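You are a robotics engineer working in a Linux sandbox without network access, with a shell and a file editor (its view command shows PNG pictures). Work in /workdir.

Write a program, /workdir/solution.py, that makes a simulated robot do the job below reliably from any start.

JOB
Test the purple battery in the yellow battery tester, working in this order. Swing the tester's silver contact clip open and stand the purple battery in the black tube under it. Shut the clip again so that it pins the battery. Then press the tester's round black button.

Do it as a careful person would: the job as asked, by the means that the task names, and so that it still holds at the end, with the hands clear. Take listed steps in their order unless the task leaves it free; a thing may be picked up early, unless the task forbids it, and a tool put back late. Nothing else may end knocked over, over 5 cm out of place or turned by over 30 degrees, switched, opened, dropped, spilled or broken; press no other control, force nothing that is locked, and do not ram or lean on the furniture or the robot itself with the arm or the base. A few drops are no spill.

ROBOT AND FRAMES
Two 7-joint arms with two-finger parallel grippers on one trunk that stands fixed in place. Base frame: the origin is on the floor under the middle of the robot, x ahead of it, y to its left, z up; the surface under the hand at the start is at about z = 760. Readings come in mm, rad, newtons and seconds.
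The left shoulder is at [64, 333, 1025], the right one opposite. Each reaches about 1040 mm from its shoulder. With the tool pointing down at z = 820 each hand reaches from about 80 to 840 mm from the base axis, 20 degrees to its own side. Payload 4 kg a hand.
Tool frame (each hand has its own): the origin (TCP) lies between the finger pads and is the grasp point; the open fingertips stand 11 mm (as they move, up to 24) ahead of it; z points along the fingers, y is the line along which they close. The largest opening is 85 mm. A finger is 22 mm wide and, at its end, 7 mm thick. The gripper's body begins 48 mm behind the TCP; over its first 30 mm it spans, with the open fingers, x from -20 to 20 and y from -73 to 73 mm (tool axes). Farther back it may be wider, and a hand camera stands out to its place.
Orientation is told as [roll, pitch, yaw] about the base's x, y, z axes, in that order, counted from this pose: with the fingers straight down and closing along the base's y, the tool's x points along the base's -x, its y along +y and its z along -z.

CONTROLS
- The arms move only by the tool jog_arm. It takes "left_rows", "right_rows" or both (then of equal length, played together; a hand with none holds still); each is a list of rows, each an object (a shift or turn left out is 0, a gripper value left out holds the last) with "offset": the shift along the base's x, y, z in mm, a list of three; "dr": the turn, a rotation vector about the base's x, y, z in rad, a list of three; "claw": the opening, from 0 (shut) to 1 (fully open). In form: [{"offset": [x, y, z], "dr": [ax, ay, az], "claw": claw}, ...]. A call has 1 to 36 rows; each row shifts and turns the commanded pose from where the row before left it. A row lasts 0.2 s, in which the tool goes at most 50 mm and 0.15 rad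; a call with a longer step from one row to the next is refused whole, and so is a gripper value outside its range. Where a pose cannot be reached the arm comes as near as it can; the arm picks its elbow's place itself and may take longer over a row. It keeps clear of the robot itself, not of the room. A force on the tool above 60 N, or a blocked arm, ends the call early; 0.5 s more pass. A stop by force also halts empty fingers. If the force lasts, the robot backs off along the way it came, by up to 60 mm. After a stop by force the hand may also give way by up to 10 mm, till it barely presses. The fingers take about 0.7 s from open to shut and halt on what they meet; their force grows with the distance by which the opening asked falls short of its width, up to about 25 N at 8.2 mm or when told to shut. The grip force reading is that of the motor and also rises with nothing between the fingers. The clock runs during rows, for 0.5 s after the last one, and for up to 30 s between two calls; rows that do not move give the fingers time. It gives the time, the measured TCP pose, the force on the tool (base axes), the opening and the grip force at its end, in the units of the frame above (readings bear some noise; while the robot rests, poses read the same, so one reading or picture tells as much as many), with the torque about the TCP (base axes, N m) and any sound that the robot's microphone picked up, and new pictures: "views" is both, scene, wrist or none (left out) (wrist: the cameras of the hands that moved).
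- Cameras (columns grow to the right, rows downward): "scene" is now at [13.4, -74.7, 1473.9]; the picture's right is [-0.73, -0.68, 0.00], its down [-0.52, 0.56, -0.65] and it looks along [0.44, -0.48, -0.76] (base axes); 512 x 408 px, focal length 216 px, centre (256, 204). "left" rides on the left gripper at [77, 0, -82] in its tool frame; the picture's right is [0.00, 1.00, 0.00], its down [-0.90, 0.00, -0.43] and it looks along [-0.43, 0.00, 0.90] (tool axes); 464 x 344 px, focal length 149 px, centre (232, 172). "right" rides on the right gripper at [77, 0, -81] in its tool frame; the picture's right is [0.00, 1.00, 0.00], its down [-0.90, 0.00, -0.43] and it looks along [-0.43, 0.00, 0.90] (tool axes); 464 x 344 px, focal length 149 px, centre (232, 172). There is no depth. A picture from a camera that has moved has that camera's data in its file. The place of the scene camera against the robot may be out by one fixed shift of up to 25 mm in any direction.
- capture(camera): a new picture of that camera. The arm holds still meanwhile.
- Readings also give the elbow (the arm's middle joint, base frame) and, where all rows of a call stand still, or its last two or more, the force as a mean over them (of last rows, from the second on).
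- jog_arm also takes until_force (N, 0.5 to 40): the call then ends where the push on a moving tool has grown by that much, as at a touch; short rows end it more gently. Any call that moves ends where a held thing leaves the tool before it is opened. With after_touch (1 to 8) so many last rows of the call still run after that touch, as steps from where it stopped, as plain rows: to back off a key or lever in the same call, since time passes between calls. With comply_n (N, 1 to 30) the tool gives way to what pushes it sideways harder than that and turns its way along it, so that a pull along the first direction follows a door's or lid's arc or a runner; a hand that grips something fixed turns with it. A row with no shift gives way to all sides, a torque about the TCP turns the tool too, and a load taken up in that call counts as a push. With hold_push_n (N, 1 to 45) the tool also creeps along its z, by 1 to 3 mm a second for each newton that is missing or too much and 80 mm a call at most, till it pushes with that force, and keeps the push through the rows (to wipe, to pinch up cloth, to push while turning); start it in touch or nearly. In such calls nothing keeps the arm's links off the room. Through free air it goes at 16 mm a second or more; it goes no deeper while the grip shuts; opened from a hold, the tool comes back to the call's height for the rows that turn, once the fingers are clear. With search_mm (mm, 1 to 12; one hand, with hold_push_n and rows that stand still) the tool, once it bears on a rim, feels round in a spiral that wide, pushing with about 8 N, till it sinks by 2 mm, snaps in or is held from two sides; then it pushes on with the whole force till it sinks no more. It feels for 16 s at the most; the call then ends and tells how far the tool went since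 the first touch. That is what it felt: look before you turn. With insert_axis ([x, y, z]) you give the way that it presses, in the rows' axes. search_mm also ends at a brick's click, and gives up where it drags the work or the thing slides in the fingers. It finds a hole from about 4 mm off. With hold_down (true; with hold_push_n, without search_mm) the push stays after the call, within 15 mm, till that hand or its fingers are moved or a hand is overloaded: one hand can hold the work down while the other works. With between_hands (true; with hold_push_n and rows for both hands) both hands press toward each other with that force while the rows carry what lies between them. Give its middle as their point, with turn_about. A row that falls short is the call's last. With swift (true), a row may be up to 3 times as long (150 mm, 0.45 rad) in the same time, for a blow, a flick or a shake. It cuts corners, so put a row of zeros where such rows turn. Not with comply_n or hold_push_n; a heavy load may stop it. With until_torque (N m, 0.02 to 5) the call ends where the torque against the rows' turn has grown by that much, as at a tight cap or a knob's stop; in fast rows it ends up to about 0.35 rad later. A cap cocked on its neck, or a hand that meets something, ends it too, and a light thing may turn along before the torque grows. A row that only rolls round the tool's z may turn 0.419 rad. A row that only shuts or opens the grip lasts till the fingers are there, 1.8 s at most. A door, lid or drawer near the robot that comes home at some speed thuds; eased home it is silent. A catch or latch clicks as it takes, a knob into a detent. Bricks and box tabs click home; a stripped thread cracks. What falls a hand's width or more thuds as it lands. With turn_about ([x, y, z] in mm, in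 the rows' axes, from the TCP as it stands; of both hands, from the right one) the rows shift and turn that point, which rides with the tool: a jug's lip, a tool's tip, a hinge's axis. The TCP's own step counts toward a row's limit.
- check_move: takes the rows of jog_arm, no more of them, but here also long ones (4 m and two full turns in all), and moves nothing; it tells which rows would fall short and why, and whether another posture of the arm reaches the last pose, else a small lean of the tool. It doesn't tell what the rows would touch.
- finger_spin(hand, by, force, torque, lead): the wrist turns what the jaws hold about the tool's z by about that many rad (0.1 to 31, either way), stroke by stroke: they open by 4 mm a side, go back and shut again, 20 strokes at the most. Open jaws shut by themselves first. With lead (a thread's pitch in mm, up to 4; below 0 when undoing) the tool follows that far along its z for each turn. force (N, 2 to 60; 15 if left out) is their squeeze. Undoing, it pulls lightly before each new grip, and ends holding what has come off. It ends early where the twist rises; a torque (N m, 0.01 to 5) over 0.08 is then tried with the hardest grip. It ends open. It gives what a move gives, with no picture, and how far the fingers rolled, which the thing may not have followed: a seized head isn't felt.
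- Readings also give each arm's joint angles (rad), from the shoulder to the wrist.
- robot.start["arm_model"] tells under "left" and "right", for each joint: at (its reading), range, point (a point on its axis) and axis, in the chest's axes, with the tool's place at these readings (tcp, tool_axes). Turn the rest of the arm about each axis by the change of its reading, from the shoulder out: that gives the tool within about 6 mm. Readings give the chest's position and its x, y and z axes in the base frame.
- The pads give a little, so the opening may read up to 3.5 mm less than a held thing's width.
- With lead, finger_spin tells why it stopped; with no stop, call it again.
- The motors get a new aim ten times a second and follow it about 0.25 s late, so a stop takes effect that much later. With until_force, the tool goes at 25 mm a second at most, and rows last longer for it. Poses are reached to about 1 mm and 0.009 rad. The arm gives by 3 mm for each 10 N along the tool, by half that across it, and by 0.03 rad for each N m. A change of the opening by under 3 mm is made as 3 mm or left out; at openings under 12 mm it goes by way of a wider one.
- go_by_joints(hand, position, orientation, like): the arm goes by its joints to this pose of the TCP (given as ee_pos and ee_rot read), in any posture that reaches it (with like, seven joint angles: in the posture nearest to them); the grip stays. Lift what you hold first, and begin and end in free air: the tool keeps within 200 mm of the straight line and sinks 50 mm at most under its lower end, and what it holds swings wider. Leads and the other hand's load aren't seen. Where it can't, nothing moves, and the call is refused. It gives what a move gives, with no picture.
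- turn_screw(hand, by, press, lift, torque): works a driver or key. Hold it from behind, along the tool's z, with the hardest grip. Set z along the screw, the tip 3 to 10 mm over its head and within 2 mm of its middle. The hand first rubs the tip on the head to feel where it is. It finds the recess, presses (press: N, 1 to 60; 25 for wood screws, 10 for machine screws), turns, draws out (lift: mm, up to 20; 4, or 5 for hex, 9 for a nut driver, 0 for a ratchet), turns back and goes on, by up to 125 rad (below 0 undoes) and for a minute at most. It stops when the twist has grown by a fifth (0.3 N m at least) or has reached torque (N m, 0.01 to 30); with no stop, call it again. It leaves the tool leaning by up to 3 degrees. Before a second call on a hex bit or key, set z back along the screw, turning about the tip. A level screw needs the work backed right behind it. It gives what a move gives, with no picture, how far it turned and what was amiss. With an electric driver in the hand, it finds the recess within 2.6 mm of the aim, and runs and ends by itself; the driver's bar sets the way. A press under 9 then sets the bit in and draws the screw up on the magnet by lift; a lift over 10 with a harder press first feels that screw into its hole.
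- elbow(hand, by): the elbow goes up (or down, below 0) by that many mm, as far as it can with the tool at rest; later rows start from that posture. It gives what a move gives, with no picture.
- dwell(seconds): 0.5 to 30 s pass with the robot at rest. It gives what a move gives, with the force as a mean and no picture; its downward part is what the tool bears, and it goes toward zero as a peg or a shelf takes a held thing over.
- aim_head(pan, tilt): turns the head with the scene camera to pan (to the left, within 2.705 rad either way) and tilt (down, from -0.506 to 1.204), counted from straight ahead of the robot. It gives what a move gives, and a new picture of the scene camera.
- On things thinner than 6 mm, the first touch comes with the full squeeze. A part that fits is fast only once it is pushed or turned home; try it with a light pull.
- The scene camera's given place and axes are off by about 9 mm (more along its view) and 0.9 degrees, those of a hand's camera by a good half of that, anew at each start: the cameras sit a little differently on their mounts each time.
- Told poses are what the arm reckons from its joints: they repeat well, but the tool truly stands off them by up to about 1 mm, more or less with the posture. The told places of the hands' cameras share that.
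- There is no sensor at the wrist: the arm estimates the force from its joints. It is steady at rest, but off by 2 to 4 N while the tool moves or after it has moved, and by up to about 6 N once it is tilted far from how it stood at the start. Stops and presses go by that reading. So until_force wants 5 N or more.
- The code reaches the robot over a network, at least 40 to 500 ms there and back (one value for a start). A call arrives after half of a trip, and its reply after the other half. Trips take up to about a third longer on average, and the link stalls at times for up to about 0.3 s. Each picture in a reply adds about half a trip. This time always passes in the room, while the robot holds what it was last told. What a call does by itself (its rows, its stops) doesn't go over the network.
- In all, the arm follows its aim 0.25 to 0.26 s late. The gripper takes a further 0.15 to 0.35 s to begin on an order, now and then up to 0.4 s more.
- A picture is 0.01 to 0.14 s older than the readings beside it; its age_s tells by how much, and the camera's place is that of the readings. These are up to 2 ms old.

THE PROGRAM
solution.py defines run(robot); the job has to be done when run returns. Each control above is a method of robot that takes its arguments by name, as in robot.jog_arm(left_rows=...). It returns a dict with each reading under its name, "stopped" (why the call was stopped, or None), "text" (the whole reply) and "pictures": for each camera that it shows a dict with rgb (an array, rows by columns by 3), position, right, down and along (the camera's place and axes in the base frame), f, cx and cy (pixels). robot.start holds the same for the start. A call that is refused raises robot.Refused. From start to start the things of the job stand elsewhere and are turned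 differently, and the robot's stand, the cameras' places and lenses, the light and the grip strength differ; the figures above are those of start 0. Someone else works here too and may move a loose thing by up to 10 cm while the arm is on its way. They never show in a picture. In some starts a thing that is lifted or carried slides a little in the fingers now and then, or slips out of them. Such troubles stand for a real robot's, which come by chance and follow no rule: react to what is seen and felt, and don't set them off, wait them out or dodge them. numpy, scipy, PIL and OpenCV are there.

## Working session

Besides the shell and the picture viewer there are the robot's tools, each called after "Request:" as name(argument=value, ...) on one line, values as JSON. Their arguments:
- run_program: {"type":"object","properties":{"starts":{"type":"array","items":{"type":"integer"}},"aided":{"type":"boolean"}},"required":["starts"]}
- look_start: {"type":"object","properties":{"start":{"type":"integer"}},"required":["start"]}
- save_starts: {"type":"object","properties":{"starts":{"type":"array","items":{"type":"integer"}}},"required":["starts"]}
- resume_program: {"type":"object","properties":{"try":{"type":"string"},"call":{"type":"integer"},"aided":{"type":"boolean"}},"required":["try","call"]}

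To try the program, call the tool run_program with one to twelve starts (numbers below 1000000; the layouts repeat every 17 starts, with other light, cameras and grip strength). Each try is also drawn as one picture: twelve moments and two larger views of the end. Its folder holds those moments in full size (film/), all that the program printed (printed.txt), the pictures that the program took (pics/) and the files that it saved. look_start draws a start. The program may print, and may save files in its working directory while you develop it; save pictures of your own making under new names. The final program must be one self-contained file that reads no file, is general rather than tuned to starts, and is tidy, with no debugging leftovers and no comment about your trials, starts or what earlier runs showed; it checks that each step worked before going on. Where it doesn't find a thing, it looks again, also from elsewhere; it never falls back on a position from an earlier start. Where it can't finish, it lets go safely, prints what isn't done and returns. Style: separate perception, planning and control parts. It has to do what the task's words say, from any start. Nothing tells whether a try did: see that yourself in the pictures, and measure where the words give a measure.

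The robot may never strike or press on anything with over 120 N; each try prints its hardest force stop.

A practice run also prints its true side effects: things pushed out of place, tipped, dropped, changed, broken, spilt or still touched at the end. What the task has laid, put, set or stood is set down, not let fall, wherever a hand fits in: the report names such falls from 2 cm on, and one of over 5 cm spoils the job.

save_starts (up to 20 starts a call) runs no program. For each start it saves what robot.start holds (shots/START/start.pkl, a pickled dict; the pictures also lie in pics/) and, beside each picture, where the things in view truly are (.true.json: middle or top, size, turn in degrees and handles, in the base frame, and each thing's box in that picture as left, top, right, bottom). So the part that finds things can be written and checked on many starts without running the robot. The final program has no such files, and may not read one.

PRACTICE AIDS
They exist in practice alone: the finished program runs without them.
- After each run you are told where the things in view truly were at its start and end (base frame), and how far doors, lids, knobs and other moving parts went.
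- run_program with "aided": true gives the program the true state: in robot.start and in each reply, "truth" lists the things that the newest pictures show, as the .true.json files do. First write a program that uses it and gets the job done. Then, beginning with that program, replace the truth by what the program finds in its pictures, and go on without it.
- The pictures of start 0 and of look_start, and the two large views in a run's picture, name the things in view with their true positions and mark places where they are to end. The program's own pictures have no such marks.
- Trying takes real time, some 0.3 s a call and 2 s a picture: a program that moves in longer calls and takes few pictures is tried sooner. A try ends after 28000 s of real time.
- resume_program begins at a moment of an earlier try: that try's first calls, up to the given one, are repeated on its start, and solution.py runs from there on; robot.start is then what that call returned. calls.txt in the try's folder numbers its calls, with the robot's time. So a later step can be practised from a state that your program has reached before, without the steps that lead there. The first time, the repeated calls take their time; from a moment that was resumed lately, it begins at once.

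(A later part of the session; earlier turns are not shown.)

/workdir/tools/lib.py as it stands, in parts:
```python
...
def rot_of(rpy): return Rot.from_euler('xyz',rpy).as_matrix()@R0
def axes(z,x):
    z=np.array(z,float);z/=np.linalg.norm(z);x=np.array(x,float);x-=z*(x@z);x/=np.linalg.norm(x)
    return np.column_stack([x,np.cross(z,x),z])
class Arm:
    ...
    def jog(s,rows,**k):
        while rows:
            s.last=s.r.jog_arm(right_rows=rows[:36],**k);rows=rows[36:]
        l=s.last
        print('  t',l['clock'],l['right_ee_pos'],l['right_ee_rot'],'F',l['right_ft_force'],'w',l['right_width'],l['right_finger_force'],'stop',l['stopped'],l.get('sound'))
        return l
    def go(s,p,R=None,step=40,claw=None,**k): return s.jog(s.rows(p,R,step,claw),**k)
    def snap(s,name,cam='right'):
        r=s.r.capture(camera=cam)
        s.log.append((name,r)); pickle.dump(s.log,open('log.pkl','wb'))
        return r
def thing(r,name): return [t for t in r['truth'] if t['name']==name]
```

Request:
run_program(starts=[0], aided=true)

```text
start 0: the program ran to its end; ended at 37 s after 36 calls; force stops 0; side effects: none; picture: runs/002_start0/film.png
truly, at the start (base frame, mm): tester contact clip middle [414.0, -484.0, 840.0], turned to -0.0 degrees (shut 0.0, open 100.0); rechargeable battery middle [497.0, -304.0, 785.0], turned 16.0 degrees; tester well top [415.0, -483.0, 790.0], turned -45.0 degrees; test button middle [449.0, -527.0, 791.0], slid to -0.0 (shut 0.0, open 2.0); battery tester middle [428.0, -512.0, 799.0], turned -45.0 degrees; rechargeable battery middle [244.0, -527.0, 785.0], turned -45.0 degrees; play button middle [548.0, -760.0, 803.0], slid to -0.0 (shut 0.0, open 2.0); erase button middle [521.0, -787.0, 803.0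], slid to -0.0 (shut 0.0, open 2.0); blunt pencil middle [654.0, -443.0, 764.0], turned -135.0 degrees; blunt pencil middle [667.0, -456.0, 764.0], turned -135.0 degrees; blunt pencil middle [680.0, -469.0, 764.0], turned -135.0 degrees; answering machine middle [580.0, -763.0, 781.0], turned -135.0 degrees; blunt pencil middle [692.0, -481.0, 764.0], turned -135.0 degrees; fuses drawer middle [775.0, -798.0, 1099.0], slid to 0.0 (shut 0.0, open 125.0); coins drawer middle [681.0, -892.0, 1099.0], slid to 0.0 (shut 0.0, open 125.0); stapler arm middle [242.0, -778.0, 801.0], turned to -0.0 degrees (shut 0.0, open 9.0)
truly, at the end (base frame, mm): tester contact clip middle [414.0, -484.0, 840.0], turned to -0.0 degrees (shut 0.0, open 100.0); rechargeable battery middle [497.0, -304.0, 785.0], turned 16.0 degrees; tester well top [415.0, -483.0, 790.0], turned -45.0 degrees; test button middle [449.0, -527.0, 791.0], slid to -0.0 (shut 0.0, open 2.0); battery tester middle [428.0, -512.0, 799.0], turned -45.0 degrees; rechargeable battery middle [244.0, -527.0, 785.0], turned -45.0 degrees; blunt pencil middle [654.0, -443.0, 764.0], turned -135.0 degrees; blunt pencil middle [667.0, -456.0, 764.0], turned -135.0 degrees; blunt pencil middle [680.0, -469.0, 764.0], turned -135.0 degrees; blunt pencil middle [692.0, -481.0, 764.0], turned -135.0 degrees; answering machine middle [580.0, -763.0, 781.0], turned -135.0 degrees; stapler arm middle [242.0, -778.0, 801.0], turned to -0.0 degrees (shut 0.0, open 9.0); stapler middle [241.0, -778.0, 776.0], turned -25.0 degrees; rechargeable battery middle [767.0, -279.0, 785.0], turned -45.0 degrees; shavings drawer middle [830.0, -476.0, 776.0], slid to 0.0 (shut 0.0, open 50.0); electric pencil sharpener middle [849.0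, -495.0, 810.0], turned -135.0 degrees
truly, parts that move: tester contact clip turns from 0 (shut) to 100 (open) degrees: -0 at the start, -0 to -0 on the way, -0 at the end; test button slides from 0 (shut) to 2 (open) mm: -0 at the start, -0 to -0 on the way, -0 at the end; play button slides from 0 (shut) to 2 (open) mm: -0 at the start, -0 to -0 on the way, -0 at the end; erase button slides from 0 (shut) to 2 (open) mm: -0 at the start, -0 to -0 on the way, -0 at the end; fuses drawer slides from 0 (shut) to 125 (open) mm: 0 at the start, 0 to 0 on the way, 0 at the end; coins drawer slides from 0 (shut) to 125 (open) mm: 0 at the start, 0 to 0 on the way, 0 at the end; stapler arm turns from 0 (shut) to 9 (open) degrees: -0 at the start, -0 to -0 on the way, -0 at the end; shavings drawer slides from 0 (shut) to 50 (open) mm: 0 at the start, 0 to 0 on the way, 0 at the end
 None None
  t 24.8 [391.7, -458.3, 930.4] [0.0, -0.639, -0.79] F [0.2, 0.8, 0.8] w 85.1 0.1 stop None None
[1.3, 0.368, 1.658, 2.527, -0.668, 0.093, -3.028] [114.0, -181.2, 1415.1]
  t 25.7 [391.6, -458.1, 930.3] [-0.012, -0.647, -0.784] F [-0.9, 0.0, 1.8] w 85.1 0.0 stop None None
front5 [ 438.93016228 -507.37396228  868.94105931]
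  t 28.2 [438.7, -507.4, 929.7] [0.005, 0.442, -0.783] F [-1.0, 1.1, -1.4] w 85.1 0.1 stop None None
  t 29.3 [439.0, -507.8, 867.8] [-0.003, 0.44, -0.787] F [-1.1, -0.8, -0.3] w 85.1 0.1 stop None None
[-0.03, 0.916, 0.941, 1.459, -0.642, 1.583, -2.859] [397.1, -347.8, 1276.9]
  t 30.6 [439.6, -507.3, 930.0] [-0.002, 0.436, -0.787] F [-1.6, -0.4, 0.0] w 85.1 0.1 stop None None
left [ 408.76682439 -488.80717561  878.48      ]
  t 32.6 [423.1, -498.5, 933.0] [-0.084, 0.228, -1.555] F [-0.6, 0.9, -1.3] w 85.1 0.1 stop None None
  t 33.3 [421.5, -498.8, 932.1] [-0.084, 0.218, -1.564] F [0.3, 0.7, -0.9] w 85.1 0.1 stop None None
[0.211, 1.234, 1.897, 1.7, -1.079, 2.044, -3.063] [453.1, -260.0, 1158.1]
  t 34.3 [420.9, -499.1, 932.0] [-0.086, 0.218, -1.572] F [1.4, 0.8, -1.2] w 85.1 0.0 stop None None
left2 [ 430.99650482 -466.57749518  874.64032421]
  t 35.1 [420.1, -498.4, 930.9] [-0.086, 0.218, -1.572] F [1.5, 0.0, 0.2] w 85.1 0.1 stop None None
  t 35.8 [418.8, -498.2, 929.7] [-0.085, 0.206, -1.581] F [-0.2, 0.4, 0.5] w 85.1 0.0 stop None None
[0.216, 1.253, 1.922, 1.721, -1.086, 2.051, -3.06] [455.0, -257.9, 1150.0]
  t 36.8 [417.9, -498.7, 930.1] [-0.078, 0.199, -1.588] F [0.5, 1.6, -0.4] w 85.1 0.1 stop None None
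clock: 36.8
left_ee_pos: [376.1, -1.2, 1049.0]
left_ee_rot: [0.0, 0.0, 0.0]
left_ft_force: [-0.7, -0.9, 0.0]
left_ft_torque: [0.05, -0.07, 0.06]
left_width: 85.1
left_finger_force: 0.1
left_joint angles: [0.923, 0.361, 0.175, 1.403, -0.063, 1.382, 2.391]
left_elbow: [155.1, 214.0, 1418.1]
right_ee_pos: [417.9, -498.7, 930.1]
right_ee_rot: [-0.078, 0.199, -1.588]
right_ft_force: [0.5, 1.6, -0.4]
right_ft_torque: [-0.03, 0.12, 0.15]
right_width: 85.1
right_finger_force: 0.1
right_joint angles: [0.218, 1.253, 1.927, 1.73, -1.087, 2.046, -3.061]
right_elbow: [455.0, -256.8, 1150.8]
right hand out of reach, approached as far as the arm can: row 1 (row 1: joint 6, 7 at its end (1 is at the shoulder); short by 5.0 mm and 0.122 rad)
right joints allow a turn about the tool's z of: [0.0, -6.283]
chest position: [0.0, -0.0, 1024.9]
chest axes: [[1.0, 0.0, 0.0], [0.0, 1.0, 0.0], [0.0, 0.0, 1.0]]
head pan, tilt: [-0.822, 0.864]
```

```bash
cd /workdir; ls runs/002_start0 runs/002_start0/pics; cat runs/002_start0/printed.txt | head -60; cat > tools/sheet.py <<'E'
import sys,pickle,cv2,numpy as np
log=pickle.load(open(sys.argv[1]+'/log.pkl','rb'))
sc=float(sys.argv[2]) if len(sys.argv)>2 else 1
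cols=int(sys.argv[3]) if len(sys.argv)>3 else 3
sel=sys.argv[4].split(',') if len(sys.argv)>4 else None
ims=[]
for name,r in log:
    if sel and name not in sel: continue
    for c,p in r['pictures'].items():
        im=p['rgb'][:,:,::-1]
        im=cv2.resize(im,(int(464*sc),int(344*sc)),interpolation=cv2.INTER_CUBIC)
        cv2.putText(im,name,(5,20),0,0.6,(0,255,0),2); ims.append(im)
while len(ims)%cols: ims.append(np.zeros_like(ims[0]))
cv2.imwrite('out/sheet.png',np.vstack([np.hstack(ims[i:i+cols]) for i in range(0,len(ims),cols)]))
E
python3 tools/sheet.py runs/002_start0
```

```text
runs/002_start0:
calls.txt
film
film.png
log.pkl
pics
printed.txt
solution.py

runs/002_start0/pics:
000_left.json
000_left.png
000_right.json
000_right.png
000_scene.json
000_scene.png
003_right.json
003_right.png
008_right.json
008_right.png
013_right.json
013_right.png
017_right.json
017_right.png
022_right.json
022_right.png
027_right.json
027_right.png
031_right.json
031_right.png
036_right.json
036_right.png
041_right.json
041_right.png
dict_keys(['stopped', 'text', 'clock', 'left_ee_pos', 'left_ee_rot', 'left_ft_force', 'left_ft_torque', 'left_width', 'left_finger_force', 'left_joint angles', 'left_elbow', 'right_ee_pos', 'right_ee_rot', 'right_ft_force', 'right_ft_torque', 'right_width', 'right_finger_force', 'right_joint angles', 'right_elbow', 'chest position', 'chest axes', 'head pan, tilt', 'truth', 'pictures', 'arm_model'])
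<class 'list'> 16
front [ 411.24169813 -479.68549813  905.57      ]
  t 1.8 [410.9, -479.9, 965.4] [-0.001, 0.0, -0.789] F [-0.9, 1.8, 0.8] w 85.1 0.0 stop None None
  t 2.8 [411.8, -480.5, 905.5] [-0.003, 0.003, -0.784] F [0.2, 1.5, 0.3] w 85.1 0.1 stop None None
[0.426, 0.597, 1.237, 1.955, -0.646, 1.072, -2.829] [284.0, -239.1, 1370.1]
  t 3.9 [410.6, -478.7, 966.1] [0.002, -0.005, -0.786] F [0.5, 1.5, -0.1] w 85.1 0.0 stop None None
front2 [ 420.36337561 -488.80717561  878.48      ]
  t 4.8 [420.5, -489.0, 937.8] [0.002, -0.002, -0.787] F [-0.3, 1.6, -0.2] w 85.1 0.0 stop None None
  t 5.8 [419.9, -489.0, 878.4] [-0.002, 0.002, -0.785] F [2.4, 1.5, 1.6] w 85.1 0.1 stop None None
[0.391, 0.705, 1.257, 1.962, -0.775, 1.077, -2.714] [320.0, -233.9, 1341.0]
  t 7.1 [420.7, -488.7, 939.2] [0.0, 0.0, -0.785] F [0.1, 1.5, 1.6] w 85.1 0.1 stop None None
right [ 420.36337561 -477.21062439  878.48      ]
  t 10.1 [421.1, -476.5, 937.5] [0.0, 0.0, 0.794] F [0.0, 0.9, 1.1] w 85.1 0.1 stop None None
  t 11.0 [419.5, -477.5, 878.3] [0.0, 0.002, 0.782] F [1.9, 1.7, 2.2] w 85.1 0.1 stop None None
[0.215, 0.508, 0.85, 1.972, -0.49, 0.881, -1.463] [265.1, -292.9, 1390.0]
  t 12.1 [420.9, -477.6, 939.4] [-0.002, 0.0, 0.784] F [0.0, 1.4, -1.0] w 85.1 0.1 stop None None
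right2 [ 398.13369518 -499.44030482  874.64032421]
  t 13.5 [397.9, -498.7, 934.6] [0.007, -0.501, 0.786] F [-0.4, 0.7, 1.3] w 85.1 0.1 stop None None
  t 14.5 [398.1, -500.9, 874.2] [0.002, -0.501, 0.782] F [0.4, 1.7, 1.3] w 85.1 0.0 stop None None
[-0.36, 0.513, 0.7, 2.108, -0.984, 1.052, -0.644] [254.8, -410.8, 1389.0]
  t 15.6 [397.7, -498.5, 934.8] [-0.005, -0.498, 0.789] F [0.5, 1.2, 1.6] w 85.1 0.0 stop None None
front3 [ 398.13369518 -466.57749518  874.64032421]
  t 19.6 [398.4, -466.9, 934.7] [-0.005, -0.499, -0.789] F [1.6, 0.6, 0.9] w 85.1 0.1 stop None None
  t 21.0 [398.2, -466.2, 874.5] [0.003, -0.501, -0.785] F [0.9, -0.9, 0.9] w 85.1 0.0 stop None None
[0.581, 0.326, 0.908, 2.487, -0.873, 0.012, -2.813] [181.0, -260.0, 1422.0]
  t 22.6 [398.4, -466.6, 934.9] [0.005, -0.499, -0.782] F [-1.0, 1.2, 0.3] w 85.1 0.1 stop None None
front4 [ 376.11650069 -444.56030069  863.12816766]
  t 23.7 [390.6, -458.8, 931.2] [0.0, -0.639, -0.79] F [0.2, 1.9, 1.6] w 85.1 0.1 stop None None
  t 24.8 [391.7, -458.3, 930.4] [0.0, -0.639, -0.79] F [0.2, 0.8, 0.8] w 85.1 0.1 stop None None
[1.3, 0.368, 1.658, 2.527, -0.668, 0.093, -3.028] [114.0, -181.2, 1415.1]
  t 25.7 [391.6, -458.1, 930.3] [-0.012, -0.647, -0.784] F [-0.9, 0.0, 1.8] w 85.1 0.0 stop None None
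front5 [ 438.93016228 -507.37396228  868.94105931]
  t 28.2 [438.7, -507.4, 929.7] [0.005, 0.442, -0.783] F [-1.0, 1.1, -1.4] w 85.1 0.1 stop None None
  t 29.3 [439.0, -507.8, 867.8] [-0.003, 0.44, -0.787] F [-1.1, -0.8, -0.3] w 85.1 0.1 stop None None
[-0.03, 0.916, 0.941, 1.459, -0.642, 1.583, -2.859] [397.1, -347.8, 1276.9]
  t 30.6 [439.6, -507.3, 930.0] [-0.002, 0.436, -0.787] F [-1.6, -0.4, 0.0] w 85.1 0.1 stop None None
left [ 408.76682439 -488.80717561  878.48      ]
  t 32.6 [423.1, -498.5, 933.0] [-0.084, 0.228, -1.555] F [-0.6, 0.9, -1.3] w 85.1 0.1 stop None None
  t 33.3 [421.5, -498.8, 932.1] [-0.084, 0.218, -1.564] F [0.3, 0.7, -0.9] w 85.1 0.1 stop None None
[0.211, 1.234, 1.897, 1.7, -1.079, 2.044, -3.063] [453.1, -260.0, 1158.1]
  t 34.3 [420.9, -499.1, 932.0] [-0.086, 0.218, -1.572] F [1.4, 0.8, -1.2] w 85.1 0.0 stop None None
left2 [ 430.99650482 -466.57749518  874.64032421]
  t 35.1 [420.1, -498.4, 930.9] [-0.086, 0.218, -1.572] F [1.5, 0.0, 0.2] w 85.1 0.1 stop None None
  t 35.8 [418.8, -498.2, 929.7] [-0.085, 0.206, -1.581] F [-0.2, 0.4, 0.5] w 85.1 0.0 stop None None
[0.216, 1.253, 1.922, 1.721, -1.086, 2.051, -3.06] [455.0, -257.9, 1150.0]
  t 36.8 [417.9, -498.7, 930.1] [-0.078, 0.199, -1.588] F [0.5, 1.6, -0.4] w 85.1 0.1 stop None None
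clock: 36.8
left_ee_pos: [376.1, -1.2, 1049.0]
left_ee_rot: [0.0, 0.0, 0.0]
left_ft_force: [-0.7, -0.9, 0.0]
left_ft_torque: [0.05, -0.07, 0.06]
left_width: 85.1
left_finger_force: 0.1
left_joint angles: [0.923, 0.361, 0.175, 1.403, -0.063, 1.382, 2.391]
left_elbow: [155.1, 214.0, 1418.1]
right_ee_pos: [417.9, -498.7, 930.1]
right_ee_rot: [-0.078, 0.199, -1.588]
right_ft_force: [0.5, 1.6, -0.4]
right_ft_torque: [-0.03, 0.12, 0.15]
```

View /workdir/out/sheet.png

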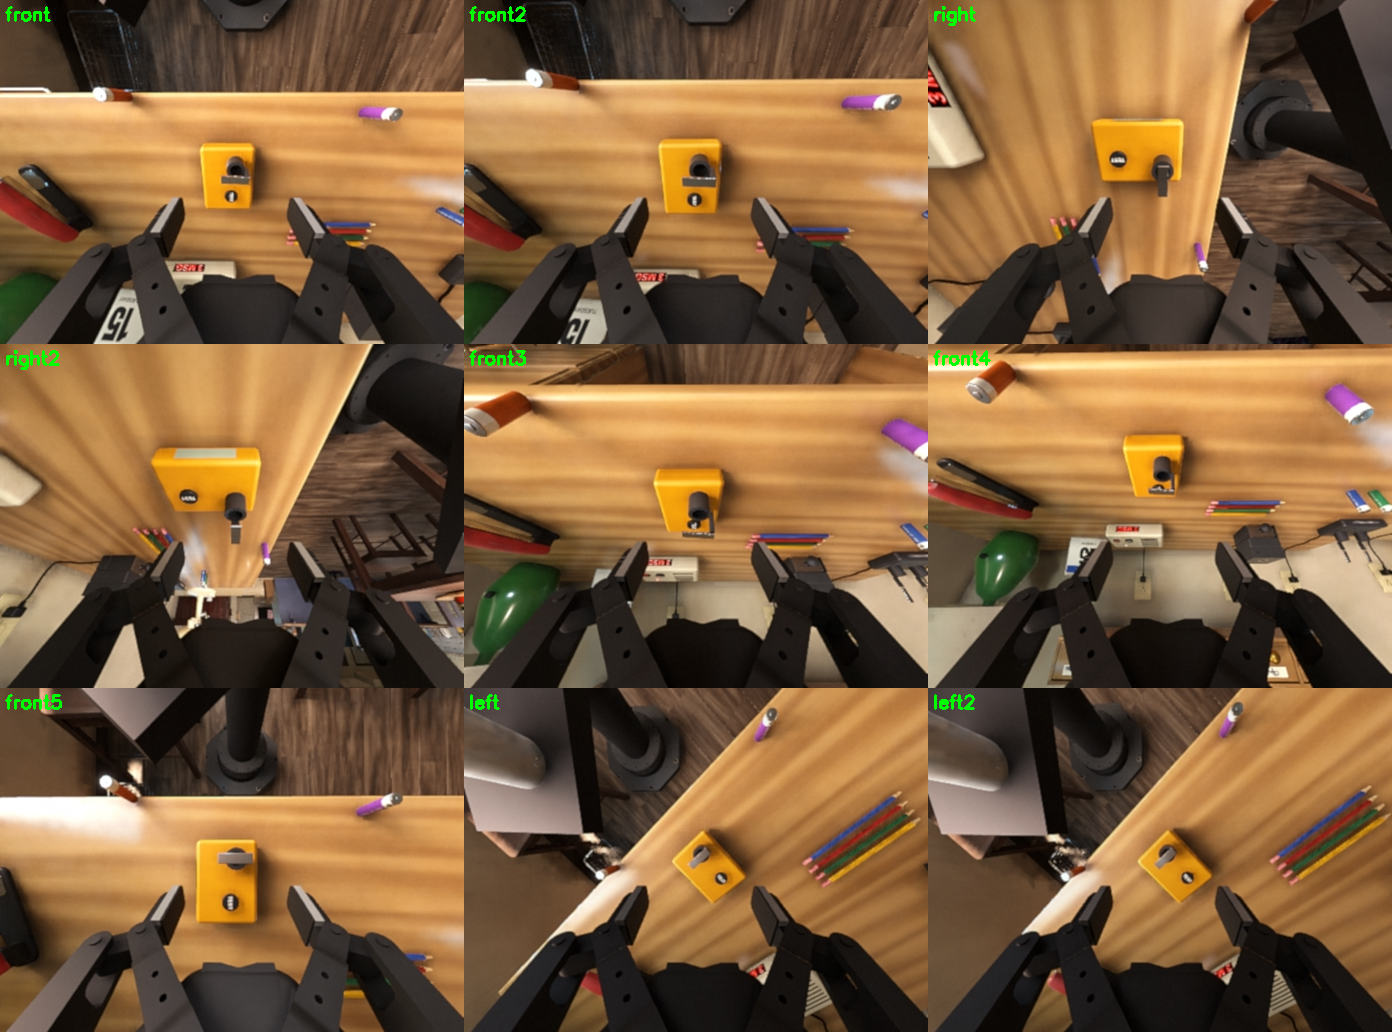

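```bash
cd /workdir; cat > tools/zoom.py <<'E'
import sys,pickle,cv2,numpy as np
def proj(p,X):
    d=np.asarray(X,float)-p['position']; z=d@p['along']
    return np.stack([p['cx']+p['f']*(d@p['right'])/z,p['cy']+p['f']*(d@p['down'])/z],-1)
if __name__=='__main__':
  log=pickle.load(open(sys.argv[1]+'/log.pkl','rb'))
  X=np.array(eval(sys.argv[2]),float); h=int(sys.argv[3]); cols=int(sys.argv[4])
  sel=sys.argv[5].split(',') if len(sys.argv)>5 else None
  ims=[];S=1400//cols
  for name,r in log:
    if sel and name not in sel: continue
    for c,p in r['pictures'].items():
        q=proj(p,X); k=S/(2*h)
        M=np.array([[k,0,S/2-k*q[0]],[0,k,S/2-k*q[1]]])
        im=cv2.warpAffine(np.ascontiguousarray(p['rgb'][:,:,::-1]),M,(S,S),flags=cv2.INTER_CUBIC)
        cv2.putText(im,name,(5,20),0,0.6,(0,255,0),2); ims.append(im)
  while len(ims)%cols: ims.append(np.zeros_like(ims[0]))
  cv2.imwrite('out/sheet.png',np.vstack([np.hstack(ims[i:i+cols]) for i in range(0,len(ims),cols)]))
E
python3 tools/zoom.py runs/002_start0 "[422,-498,805]" 55 3 front2,right,right2,front3,front4,front5
```

```text
(no output)
```

View /workdir/out/sheet.png

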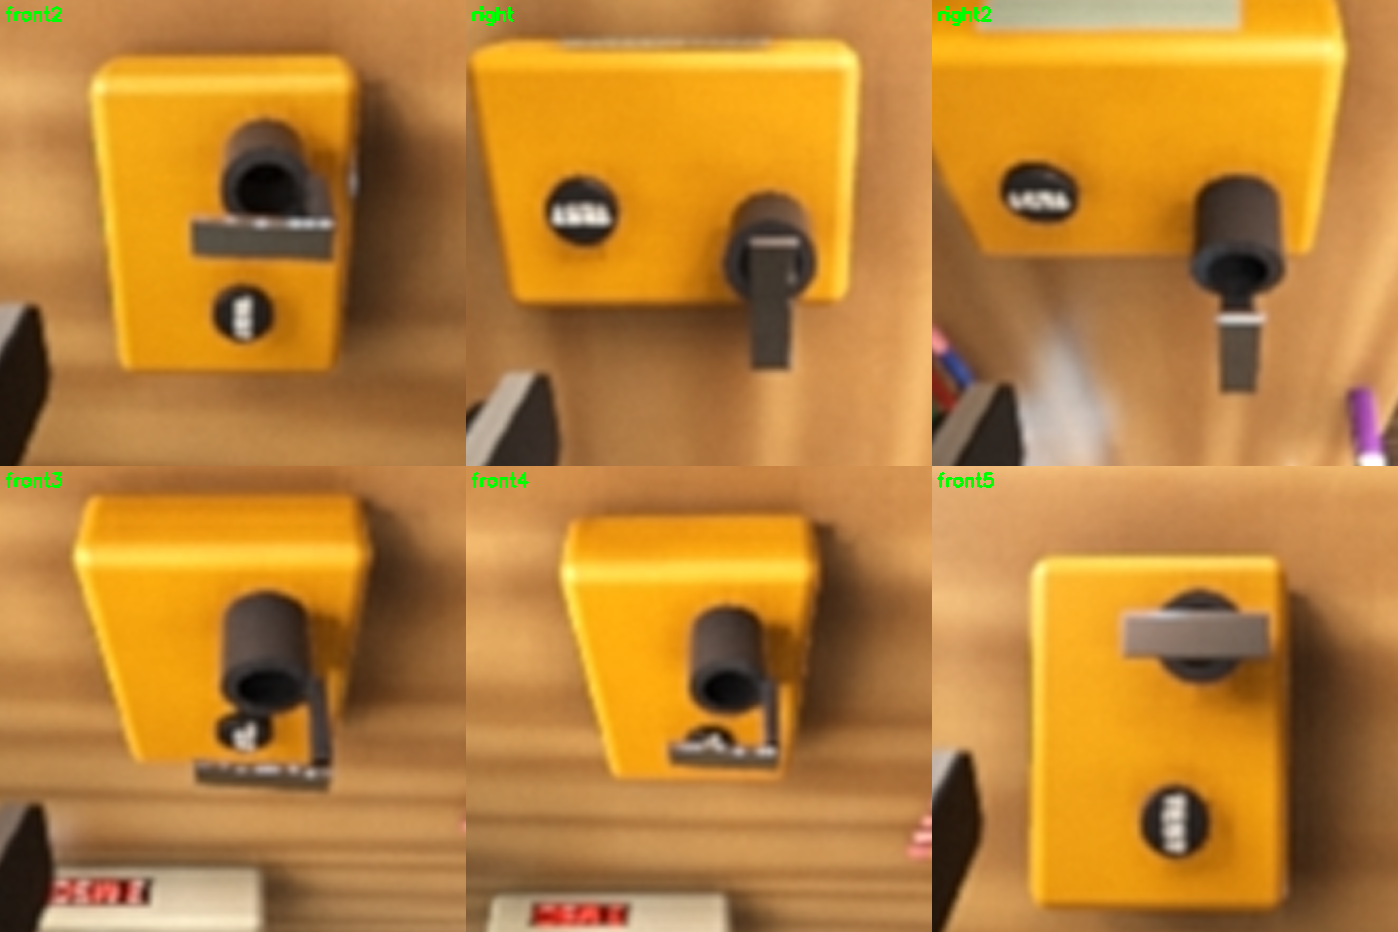

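View /workdir/runs/002_start0/film.png

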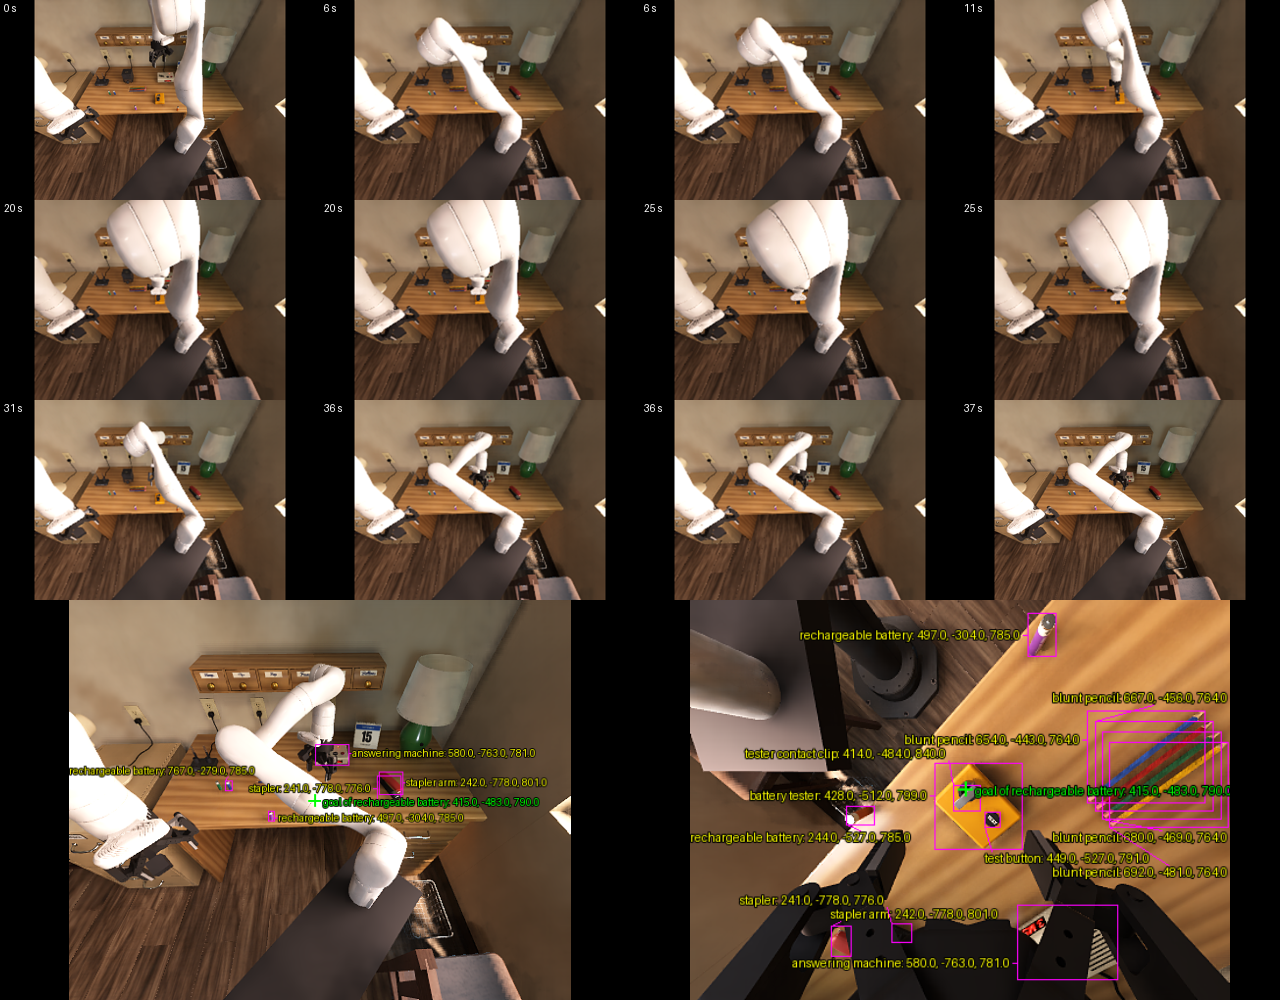

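```bash
cd /workdir; cat > tools/chk.py <<'E'
import sys;sys.path.insert(0,'tools')
from lib import *
import json
u=np.array([.70711,-.70711,0]);v=np.array([.70711,.70711,0]);B=np.column_stack([u,v,[0,0,1]])
acc={}
for n in range(17):
    s=pickle.load(open(f'shots/{n}/start.pkl','rb'))
    R=rot_of(s['right_ee_rot']);p=s['pictures']['right']
    if n<5: print(n,(R.T@(p['position']-s['right_ee_pos'])).round(1),(R.T@p['along']).round(4),(R.T@p['right']).round(4),p['f'],p['cx'],p['cy'])
    th={t['name']:t for t in json.load(open(f'shots/{n}/pics/000_right.true.json'))['things']}
    T=np.array(th['battery tester']['centre']);T[2]=760
    for k,X in dict(well=th['tester well']['top'],btn=th['test button']['handles'][0],piv=th['tester contact clip']['pivot'],cc=th['tester contact clip']['centre'],ch=th['tester contact clip']['handles'][0]).items():
        acc.setdefault(k,[]).append(B.T@(np.array(X)-T))
for k,x in acc.items(): print(k,np.mean(x,0).round(2))
log=pickle.load(open('runs/002_start0/log.pkl','rb'))
for name,s in log:
    R=rot_of(s['right_ee_rot']);p=s['pictures']['right']
    print(name,(R.T@(p['position']-s['right_ee_pos'])).round(1),(R.T@p['along']).round(4),(R.T@p['right']).round(4),p['f'],p['age_s'])
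E
python3 tools/chk.py
```

```text
0 [ 77.3  -0.2 -82.1] [-4.311e-01 -5.000e-04  9.023e-01] [1.e-04 1.e+00 5.e-04] 148.9 232.0 172.0
1 [ 77.   -0.2 -82.2] [-0.4293 -0.0019  0.9032] [0.    1.    0.002] 148.9 232.0 172.0
2 [ 76.9   0.2 -82. ] [-4.294e-01 -2.000e-04  9.032e-01] [1.4e-03 1.0e+00 9.0e-04] 148.9 232.0 172.0
3 [ 76.8   0.  -82.3] [-0.4316  0.0015  0.9021] [ 2.3e-03  1.0e+00 -5.0e-04] 148.9 232.0 172.0
4 [ 76.9  -0.  -82.4] [-4.292e-01 -3.000e-04  9.032e-01] [-2.2e-03  1.0e+00 -7.0e-04] 148.9 232.0 172.0
well [-29.95  11.73  30.  ]
btn [24.96  4.82 34.  ]
piv [-29.99  24.83  81.  ]
cc [-29.99  10.27  80.  ]
ch [-30.03  -3.08  80.  ]Traceback (most recent call last):
  File "/workdir/tools/chk.py", line 17, in <module>
    R=rot_of(s['right_ee_rot']);p=s['pictures']['right']
             ~^^^^^^^^^^^^^^^^
KeyError: 'right_ee_rot'
```

```bash
cd /workdir; cat > tools/exp2.py <<'E'
def run(robot):
    a=Arm(robot)
    T=np.array(thing(robot.start,'battery tester')[0]['centre']);T[2]=760
    u=np.array([.7071,-.7071,0]);v=np.array([.7071,.7071,0]);z=np.array([0,0,1.])
    B=np.column_stack([u,v,z]); L=lambda *x:T+B@np.array(x,float)
    R=axes(-z,-v)
    def st(n):
        r=a.snap(n); print(n,[ (t['name'],t.get('now'),t['centre']) for t in r['truth'] if t['name'] in('tester contact clip','test button','battery tester')])
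    a.go(L(-30,-9,150),R,claw=0.35); st('above')
    a.go(L(-30,-9,98),R,step=20); st('at')
    a.jog([{'claw':0}]); st('grip')
    P=np.array([-30,24.8,81]);H=np.array([-30,-2,80.])
    def h(deg):
        return P+Rot.from_rotvec(np.radians(deg)*np.array([-1,0,0.])).apply(H-P)
    prev=0
    for deg in (10,20,40,60,80,100):
        ds=np.linspace(prev,deg,5);prev=deg
        a.jog([{'offset':(B@(h(y)-h(x))).tolist()} for x,y in zip(ds,ds[1:])]); st(f'a{deg}')
    a.jog([{'claw':0.35}]); st('rel')
    a.go(a.p+[0,0,40],R,claw=1); st('up')
    a.go(L(-30,-50,120),R); st('look')
    a.go(L(-30,-90,90),R); st('look2')
    a.go(L(-30,-90,150),R)
E
cat tools/lib.py tools/exp2.py > solution.py
```

```text
(no output)
```

Request:
run_program(starts=[0], aided=true)

```text
start 0: the program ran to its end; ended at 20 s after 27 calls; force stops 0; side effects: none; picture: runs/003_start0/film.png
truly, at the start (base frame, mm): tester contact clip middle [414.0, -484.0, 840.0], turned to -0.0 degrees (shut 0.0, open 100.0); rechargeable battery middle [497.0, -304.0, 785.0], turned 16.0 degrees; tester well top [415.0, -483.0, 790.0], turned -45.0 degrees; test button middle [449.0, -527.0, 791.0], slid to -0.0 (shut 0.0, open 2.0); battery tester middle [428.0, -512.0, 799.0], turned -45.0 degrees; rechargeable battery middle [244.0, -527.0, 785.0], turned -45.0 degrees; play button middle [548.0, -760.0, 803.0], slid to -0.0 (shut 0.0, open 2.0); erase button middle [521.0, -787.0, 803.0], slid to -0.0 (shut 0.0, open 2.0); blunt pencil middle [654.0, -443.0, 764.0], turned -135.0 degrees; blunt pencil middle [667.0, -456.0, 764.0], turned -135.0 degrees; blunt pencil middle [680.0, -469.0, 764.0], turned -135.0 degrees; answering machine middle [580.0, -763.0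, 781.0], turned -135.0 degrees; blunt pencil middle [692.0, -481.0, 764.0], turned -135.0 degrees; fuses drawer middle [775.0, -798.0, 1099.0], slid to 0.0 (shut 0.0, open 125.0); coins drawer middle [681.0, -892.0, 1099.0], slid to 0.0 (shut 0.0, open 125.0); stapler arm middle [242.0, -778.0, 801.0], turned to -0.0 degrees (shut 0.0, open 9.0)
truly, at the end (base frame, mm): tester contact clip middle [432.0, -454.0, 840.0], turned to -0.0 degrees (shut 0.0, open 100.0); rechargeable battery middle [497.0, -304.0, 785.0], turned 16.0 degrees; tester well top [433.0, -453.0, 790.0], turned -51.0 degrees; test button middle [462.0, -500.0, 791.0], slid to -0.0 (shut 0.0, open 2.0); rechargeable battery middle [244.0, -527.0, 785.0], turned -45.0 degrees; battery tester middle [443.0, -484.0, 799.0], turned -51.0 degrees; play button middle [548.0, -760.0, 803.0], slid to -0.0 (shut 0.0, open 2.0); erase button middle [521.0, -787.0, 803.0], slid to -0.0 (shut 0.0, open 2.0); answering machine middle [580.0, -763.0, 781.0], turned -135.0 degrees; blunt pencil middle [654.0, -443.0, 764.0], turned -135.0 degrees; blunt pencil middle [667.0, -456.0, 764.0], turned -135.0 degrees; blunt pencil middle [680.0, -469.0, 764.0], turned -135.0 degrees; blunt pencil middle [692.0, -481.0, 764.0], turned -135.0 degrees
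truly, parts that move: tester contact clip turns from 0 (shut) to 100 (open) degrees: -0 at the start, -0 to -0 on the way, -0 at the end; test button slides from 0 (shut) to 2 (open) mm: -0 at the start, -0 to -0 on the way, -0 at the end; play button slides from 0 (shut) to 2 (open) mm: -0 at the start, -0 to -0 on the way, -0 at the end; erase button slides from 0 (shut) to 2 (open) mm: -0 at the start, -0 to -0 on the way, -0 at the end; fuses drawer slides from 0 (shut) to 125 (open) mm: 0 at the start, 0 to 0 on the way, 0 at the end; coins drawer slides from 0 (shut) to 125 (open) mm: 0 at the start, 0 to 0 on the way, 0 at the end; stapler arm turns from 0 (shut) to 9 (open) degrees: -0 at the start, -0 to -0 on the way, -0 at the end; shavings drawer slides from 0 (shut) to 50 (open) mm: 0 at the start, 0 to 0 on the way, 0 at the end
ster contact clip', -0.0, [415.0, -483.0, 845.0]), ('test button', -0.0, [449.0, -526.0, 795.0]), ('battery tester', None, [428.0, -512.0, 803.0])]
  t 7.4 [401.8, -495.6, 867.5] [0.004, -0.002, 0.778] F [-0.4, 1.8, -0.9] w 9.9 24.9 stop None None
a20 [('tester contact clip', -0.0, [415.0, -482.0, 850.0]), ('test button', -0.0, [450.0, -525.0, 801.0]), ('battery tester', None, [429.0, -511.0, 808.0])]
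  t 8.9 [404.9, -492.8, 875.7] [0.004, -0.002, 0.778] F [0.4, 1.9, -3.5] w 9.9 25.3 stop None None
a40 [('tester contact clip', -0.0, [418.0, -480.0, 858.0]), ('test button', -0.0, [453.0, -523.0, 809.0]), ('battery tester', None, [432.0, -508.0, 817.0])]
  t 10.4 [409.8, -488.4, 882.3] [0.004, 0.0, 0.778] F [1.0, 3.0, -1.8] w 9.9 24.4 stop None None
a60 [('tester contact clip', -0.0, [424.0, -475.0, 865.0]), ('test button', -0.0, [458.0, -518.0, 815.0]), ('battery tester', None, [437.0, -504.0, 823.0])]
  t 11.9 [416.1, -482.7, 885.2] [0.004, -0.002, 0.778] F [-0.8, 0.7, -2.8] w 9.9 24.7 stop None None
a80 [('tester contact clip', -0.0, [429.0, -469.0, 868.0]), ('test button', -0.0, [464.0, -512.0, 818.0]), ('battery tester', None, [443.0, -498.0, 826.0])]
  t 13.4 [422.6, -475.6, 886.6] [0.004, -0.002, 0.778] F [-0.7, 0.9, -0.7] w 9.9 24.4 stop None None
a100 [('tester contact clip', -0.0, [436.0, -462.0, 869.0]), ('test button', -0.0, [471.0, -505.0, 819.0]), ('battery tester', None, [450.0, -491.0, 827.0])]
  t 14.7 [422.5, -475.7, 886.0] [0.004, -0.002, 0.778] F [0.5, -0.2, 2.4] w 29.9 0.0 stop None None
rel [('tester contact clip', -0.0, [432.0, -454.0, 840.0]), ('test button', -0.0, [462.0, -500.0, 791.0]), ('battery tester', None, [443.0, -484.0, 799.0])]
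  t 16.2 [422.6, -476.0, 926.5] [0.0, -0.005, 0.784] F [1.6, 1.0, 0.2] w 85.1 0.0 stop None None
up [('tester contact clip', -0.0, [432.0, -454.0, 840.0]), ('test button', -0.0, [462.0, -500.0, 791.0]), ('battery tester', None, [443.0, -484.0, 799.0])]
  t 17.5 [371.0, -525.8, 879.4] [-0.003, 0.003, 0.787] F [-0.8, 3.5, 0.8] w 85.1 0.0 stop None None
look [('tester contact clip', -0.0, [432.0, -454.0, 840.0]), ('test button', -0.0, [462.0, -500.0, 791.0]), ('battery tester', None, [443.0, -484.0, 799.0])]
  t 18.6 [343.2, -554.2, 849.8] [0.0, 0.002, 0.789] F [-0.4, 2.5, 0.9] w 85.1 0.1 stop None None
look2 [('test button', -0.0, [462.0, -500.0, 791.0]), ('battery tester', None, [443.0, -484.0, 799.0])]
  t 19.7 [343.4, -554.2, 910.5] [-0.002, 0.0, 0.787] F [-0.2, 1.0, -0.2] w 85.1 0.0 stop None None
```

```bash
cd /workdir; cat >> tools/lib.py <<'E'
class Ctx:
    def __init__(s,robot):
        s.a=Arm(robot)
        r=robot.start
        if not thing(r,'battery tester'): r=robot.capture(camera='right')
        s.set(r)
    def set(s,r):
        t=thing(r,'battery tester')[0]; y=math.radians(t['yaw'])
        s.u=np.array([math.cos(y),math.sin(y),0]);s.v=np.array([-math.sin(y),math.cos(y),0]);s.z=np.array([0,0,1.])
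        s.B=np.column_stack([s.u,s.v,s.z]);s.T=np.array(t['centre']);s.T[2]=760
    def L(s,*x): return s.T+s.B@np.array(x,float)
    def R(s,deg=0): return Rot.from_rotvec(-s.u*math.radians(deg)).as_matrix()@axes(-s.z,-s.v)
    def st(s,n):
        r=s.a.snap(n); o=[]
        for t in r['truth']:
            if t['name']=='tester contact clip': o.append(f"clip {t['now']} piv {(s.B.T@(t['pivot']-s.T)).round(1)}")
            if t['name']=='battery tester': o.append(f"tester {(s.B.T@(t['centre']-s.T)).round(1)} yaw {t['yaw']} tilt {t['tilt']}")
        l=s.a.last
        print(n,*o,'| F',(s.B.T@l['right_ft_force']).round(1),'M',(s.B.T@l['right_ft_torque']).round(2),'w',l['right_width'],[x for x in l['text'].split('\n') if 'sound' in x or 'reach' in x or 'heard' in x],l['stopped'])
        return r
E
sed -i "s/^        print('  t'/        if VERB: print('  t'/; s/^R0=/VERB=0\nR0=/" tools/lib.py
cat > tools/exp3.py <<'E'
def run(robot):
    c=Ctx(robot);a=c.a
    R=c.R(-25)
    tip=c.L(-30,13,74)
    p=tip-24*R[:,2]
    a.go(p+[0,0,60],R,claw=0.35)
    a.go(p,R,step=20); c.st('at')
    a.jog([{'claw':0}]); c.st('grip')
    P=c.L(-30,24.8,81)
    for k in range(14):
        a.jog([{'dr':(-c.u*math.radians(2.5)).tolist()}]*2+[{}]*2,turn_about=(P-a.p).tolist()); c.st(f'a{5*k+5}')
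    for k in range(7):
        a.jog([{'dr':(c.u*math.radians(5)).tolist()}]*2+[{}]*2,turn_about=(P-a.p).tolist()); c.st(f'b{60-10*k}')
    a.jog([{'claw':0.35}]); c.st('rel')
    a.go(a.p+[0,0,40],claw=1); c.st('up')
E
cat tools/lib.py tools/exp3.py > solution.py
```

```text
(no output)
```

Request:
run_program(starts=[0], aided=true)

```text
start 0: the program ran to its end; ended at 40 s after 51 calls; force stops 0; side effects: none; picture: runs/004_start0/film.png
truly, at the start (base frame, mm): tester contact clip middle [414.0, -484.0, 840.0], turned to -0.0 degrees (shut 0.0, open 100.0); rechargeable battery middle [497.0, -304.0, 785.0], turned 16.0 degrees; tester well top [415.0, -483.0, 790.0], turned -45.0 degrees; test button middle [449.0, -527.0, 791.0], slid to -0.0 (shut 0.0, open 2.0); battery tester middle [428.0, -512.0, 799.0], turned -45.0 degrees; rechargeable battery middle [244.0, -527.0, 785.0], turned -45.0 degrees; play button middle [548.0, -760.0, 803.0], slid to -0.0 (shut 0.0, open 2.0); erase button middle [521.0, -787.0, 803.0], slid to -0.0 (shut 0.0, open 2.0); blunt pencil middle [654.0, -443.0, 764.0], turned -135.0 degrees; blunt pencil middle [667.0, -456.0, 764.0], turned -135.0 degrees; blunt pencil middle [680.0, -469.0, 764.0], turned -135.0 degrees; answering machine middle [580.0, -763.0, 781.0], turned -135.0 degrees; blunt pencil middle [692.0, -481.0, 764.0], turned -135.0 degrees; fuses drawer middle [775.0, -798.0, 1099.0], slid to 0.0 (shut 0.0, open 125.0); coins drawer middle [681.0, -892.0, 1099.0], slid to 0.0 (shut 0.0, open 125.0); stapler arm middle [242.0, -778.0, 801.0], turned to -0.0 degrees (shut 0.0, open 9.0)
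truly, at the end (base frame, mm): tester contact clip middle [414.0, -484.0, 840.0], turned to -0.0 degrees (shut 0.0, open 100.0); rechargeable battery middle [497.0, -304.0, 785.0], turned 16.0 degrees; tester well top [415.0, -483.0, 790.0], turned -45.0 degrees; test button middle [449.0, -527.0, 791.0], slid to -0.0 (shut 0.0, open 2.0); battery tester middle [427.0, -512.0, 799.0], turned -45.0 degrees; rechargeable battery middle [244.0, -527.0, 785.0], turned -45.0 degrees; blunt pencil middle [654.0, -443.0, 764.0], turned -135.0 degrees; blunt pencil middle [667.0, -456.0, 764.0], turned -135.0 degrees; blunt pencil middle [680.0, -469.0, 764.0], turned -135.0 degrees; blunt pencil middle [692.0, -481.0, 764.0], turned -135.0 degrees; answering machine middle [580.0, -763.0, 781.0], turned -135.0 degrees; rechargeable battery middle [767.0, -279.0, 785.0], turned -45.0 degrees; shavings drawer middle [830.0, -476.0, 776.0], slid to 0.0 (shut 0.0, open 50.0); electric pencil sharpener middle [849.0, -495.0, 810.0], turned -135.0 degrees
truly, parts that move: tester contact clip turns from 0 (shut) to 100 (open) degrees: -0 at the start, -0 to 69.3 on the way, -0 at the end; test button slides from 0 (shut) to 2 (open) mm: -0 at the start, -0 to -0 on the way, -0 at the end; play button slides from 0 (shut) to 2 (open) mm: -0 at the start, -0 to -0 on the way, -0 at the end; erase button slides from 0 (shut) to 2 (open) mm: -0 at the start, -0 to -0 on the way, -0 at the end; fuses drawer slides from 0 (shut) to 125 (open) mm: 0 at the start, 0 to 0 on the way, 0 at the end; coins drawer slides from 0 (shut) to 125 (open) mm: 0 at the start, 0 to 0 on the way, 0 at the end; stapler arm turns from 0 (shut) to 9 (open) degrees: -0 at the start, -0 to -0 on the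 way, -0 at the end; shavings drawer slides from 0 (shut) to 50 (open) mm: 0 at the start, 0 to 0 on the way, 0 at the end
ter [ 0.  0. 39.] yaw -45.0 tilt 0 | F [-1.3  0.5 -0.8] M [-0.03 -0.35  0.  ] w 9.9 [] None
a30 clip 29.1 piv [-29.7  24.   82. ] tester [ 0.7 -0.7 39. ] yaw -45.0 tilt 0 | F [0.6 0.7 1.7] M [-0.14  0.11 -0.06] w 9.9 [] None
a35 clip 34.1 piv [-29.7  24.   82. ] tester [ 0.7 -0.7 39. ] yaw -45.0 tilt 0 | F [-0.8  2.3  0.9] M [-0.27 -0.24 -0.05] w 9.9 [] None
a40 clip 39.2 piv [-29.   24.7  81. ] tester [ 0.7 -0.7 39. ] yaw -45.0 tilt 0 | F [-0.3 -0.1  1.3] M [-0.03 -0.28  0.01] w 9.9 [] None
a45 clip 44.2 piv [-29.   24.7  82. ] tester [ 0.7 -0.7 39. ] yaw -45.0 tilt 0 | F [-0.7 -0.6  1.7] M [ 0.05 -0.28  0.02] w 9.9 [] None
a50 clip 49.1 piv [-30.4  24.7  81. ] tester [ 0.  0. 39.] yaw -45.0 tilt 0 | F [-0.7  0.6  0.3] M [ 0.04 -0.15 -0.13] w 9.9 [] None
a55 clip 54.0 piv [-29.7  25.5  81. ] tester [ 0.  0. 39.] yaw -45.0 tilt 0 | F [ 1.3 -0.8  0.5] M [ 0.06 -0.24 -0.31] w 9.9 [] None
a60 clip 59.2 piv [-29.7  25.5  82. ] tester [ 0.  0. 39.] yaw -46.0 tilt 0 | F [-0.7 -1.7  0. ] M [ 0.16 -0.27 -0.03] w 9.9 [] None
a65 clip 64.2 piv [-29.7  25.5  81. ] tester [ 0.  0. 39.] yaw -45.0 tilt 0 | F [ 0.6 -1.6 -0.2] M [ 0.1  -0.21 -0.27] w 9.9 [] None
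a70 clip 69.3 piv [-29.7  25.5  82. ] tester [ 0.  0. 39.] yaw -45.0 tilt 0 | F [ 0.6 -0.6  1.4] M [ 0.26 -0.12 -0.4 ] w 9.9 [] None
b60 clip 59.1 piv [-30.4  24.7  82. ] tester [-0.7 -0.7 39. ] yaw -45.0 tilt 0 | F [-0.4  1.4 -1.2] M [-0.18 -0.06 -0.25] w 9.9 [] None
b50 clip 48.9 piv [-29.7  25.5  81. ] tester [ 0.  0. 39.] yaw -45.0 tilt 0 | F [0.6 0.9 0.5] M [ 0.    0.01 -0.07] w 9.9 [] None
b40 clip 39.0 piv [-29.7  25.5  82. ] tester [ 0.  0. 39.] yaw -45.0 tilt 0 | F [-1.3  0.  -0.6] M [ 0.09 -0.06  0.11] w 9.9 [] None
b30 clip 28.9 piv [-30.4  24.7  82. ] tester [-0.7 -0.7 39. ] yaw -45.0 tilt 0 | F [-0.4 -0.3 -1.8] M [ 0.13  0.08 -0.01] w 9.9 [] None
b20 clip 18.6 piv [-29.7  25.5  81. ] tester [ 0.  0. 39.] yaw -45.0 tilt 0 | F [-1.9  0.6 -0.6] M [ 0.04 -0.13  0.02] w 9.9 [] None
b10 clip 8.5 piv [-29.7  24.   81. ] tester [ 0.7 -0.7 39. ] yaw -45.0 tilt 0 | F [0.1 1.6 1.4] M [-0.35  0.09  0.18] w 9.9 [] None
b0 clip -0.0 piv [-29.   24.7  82. ] tester [ 0.  0. 39.] yaw -45.0 tilt 1 | F [-0.1  1.6  3. ] M [-0.37  0.11  0.27] w 9.9 [] None
rel clip -0.0 piv [-30.4  24.7  81. ] tester [-0.7 -0.7 39. ] yaw -45.0 tilt 0 | F [-1.  -0.4  1.9] M [-0.04 -0.07  0.14] w 29.9 [] None
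up clip -0.0 piv [-30.4  24.7  81. ] tester [-0.7 -0.7 39. ] yaw -45.0 tilt 0 | F [1.4 2.1 1.1] M [-0.29  0.32  0.19] w 85.1 [] None
```

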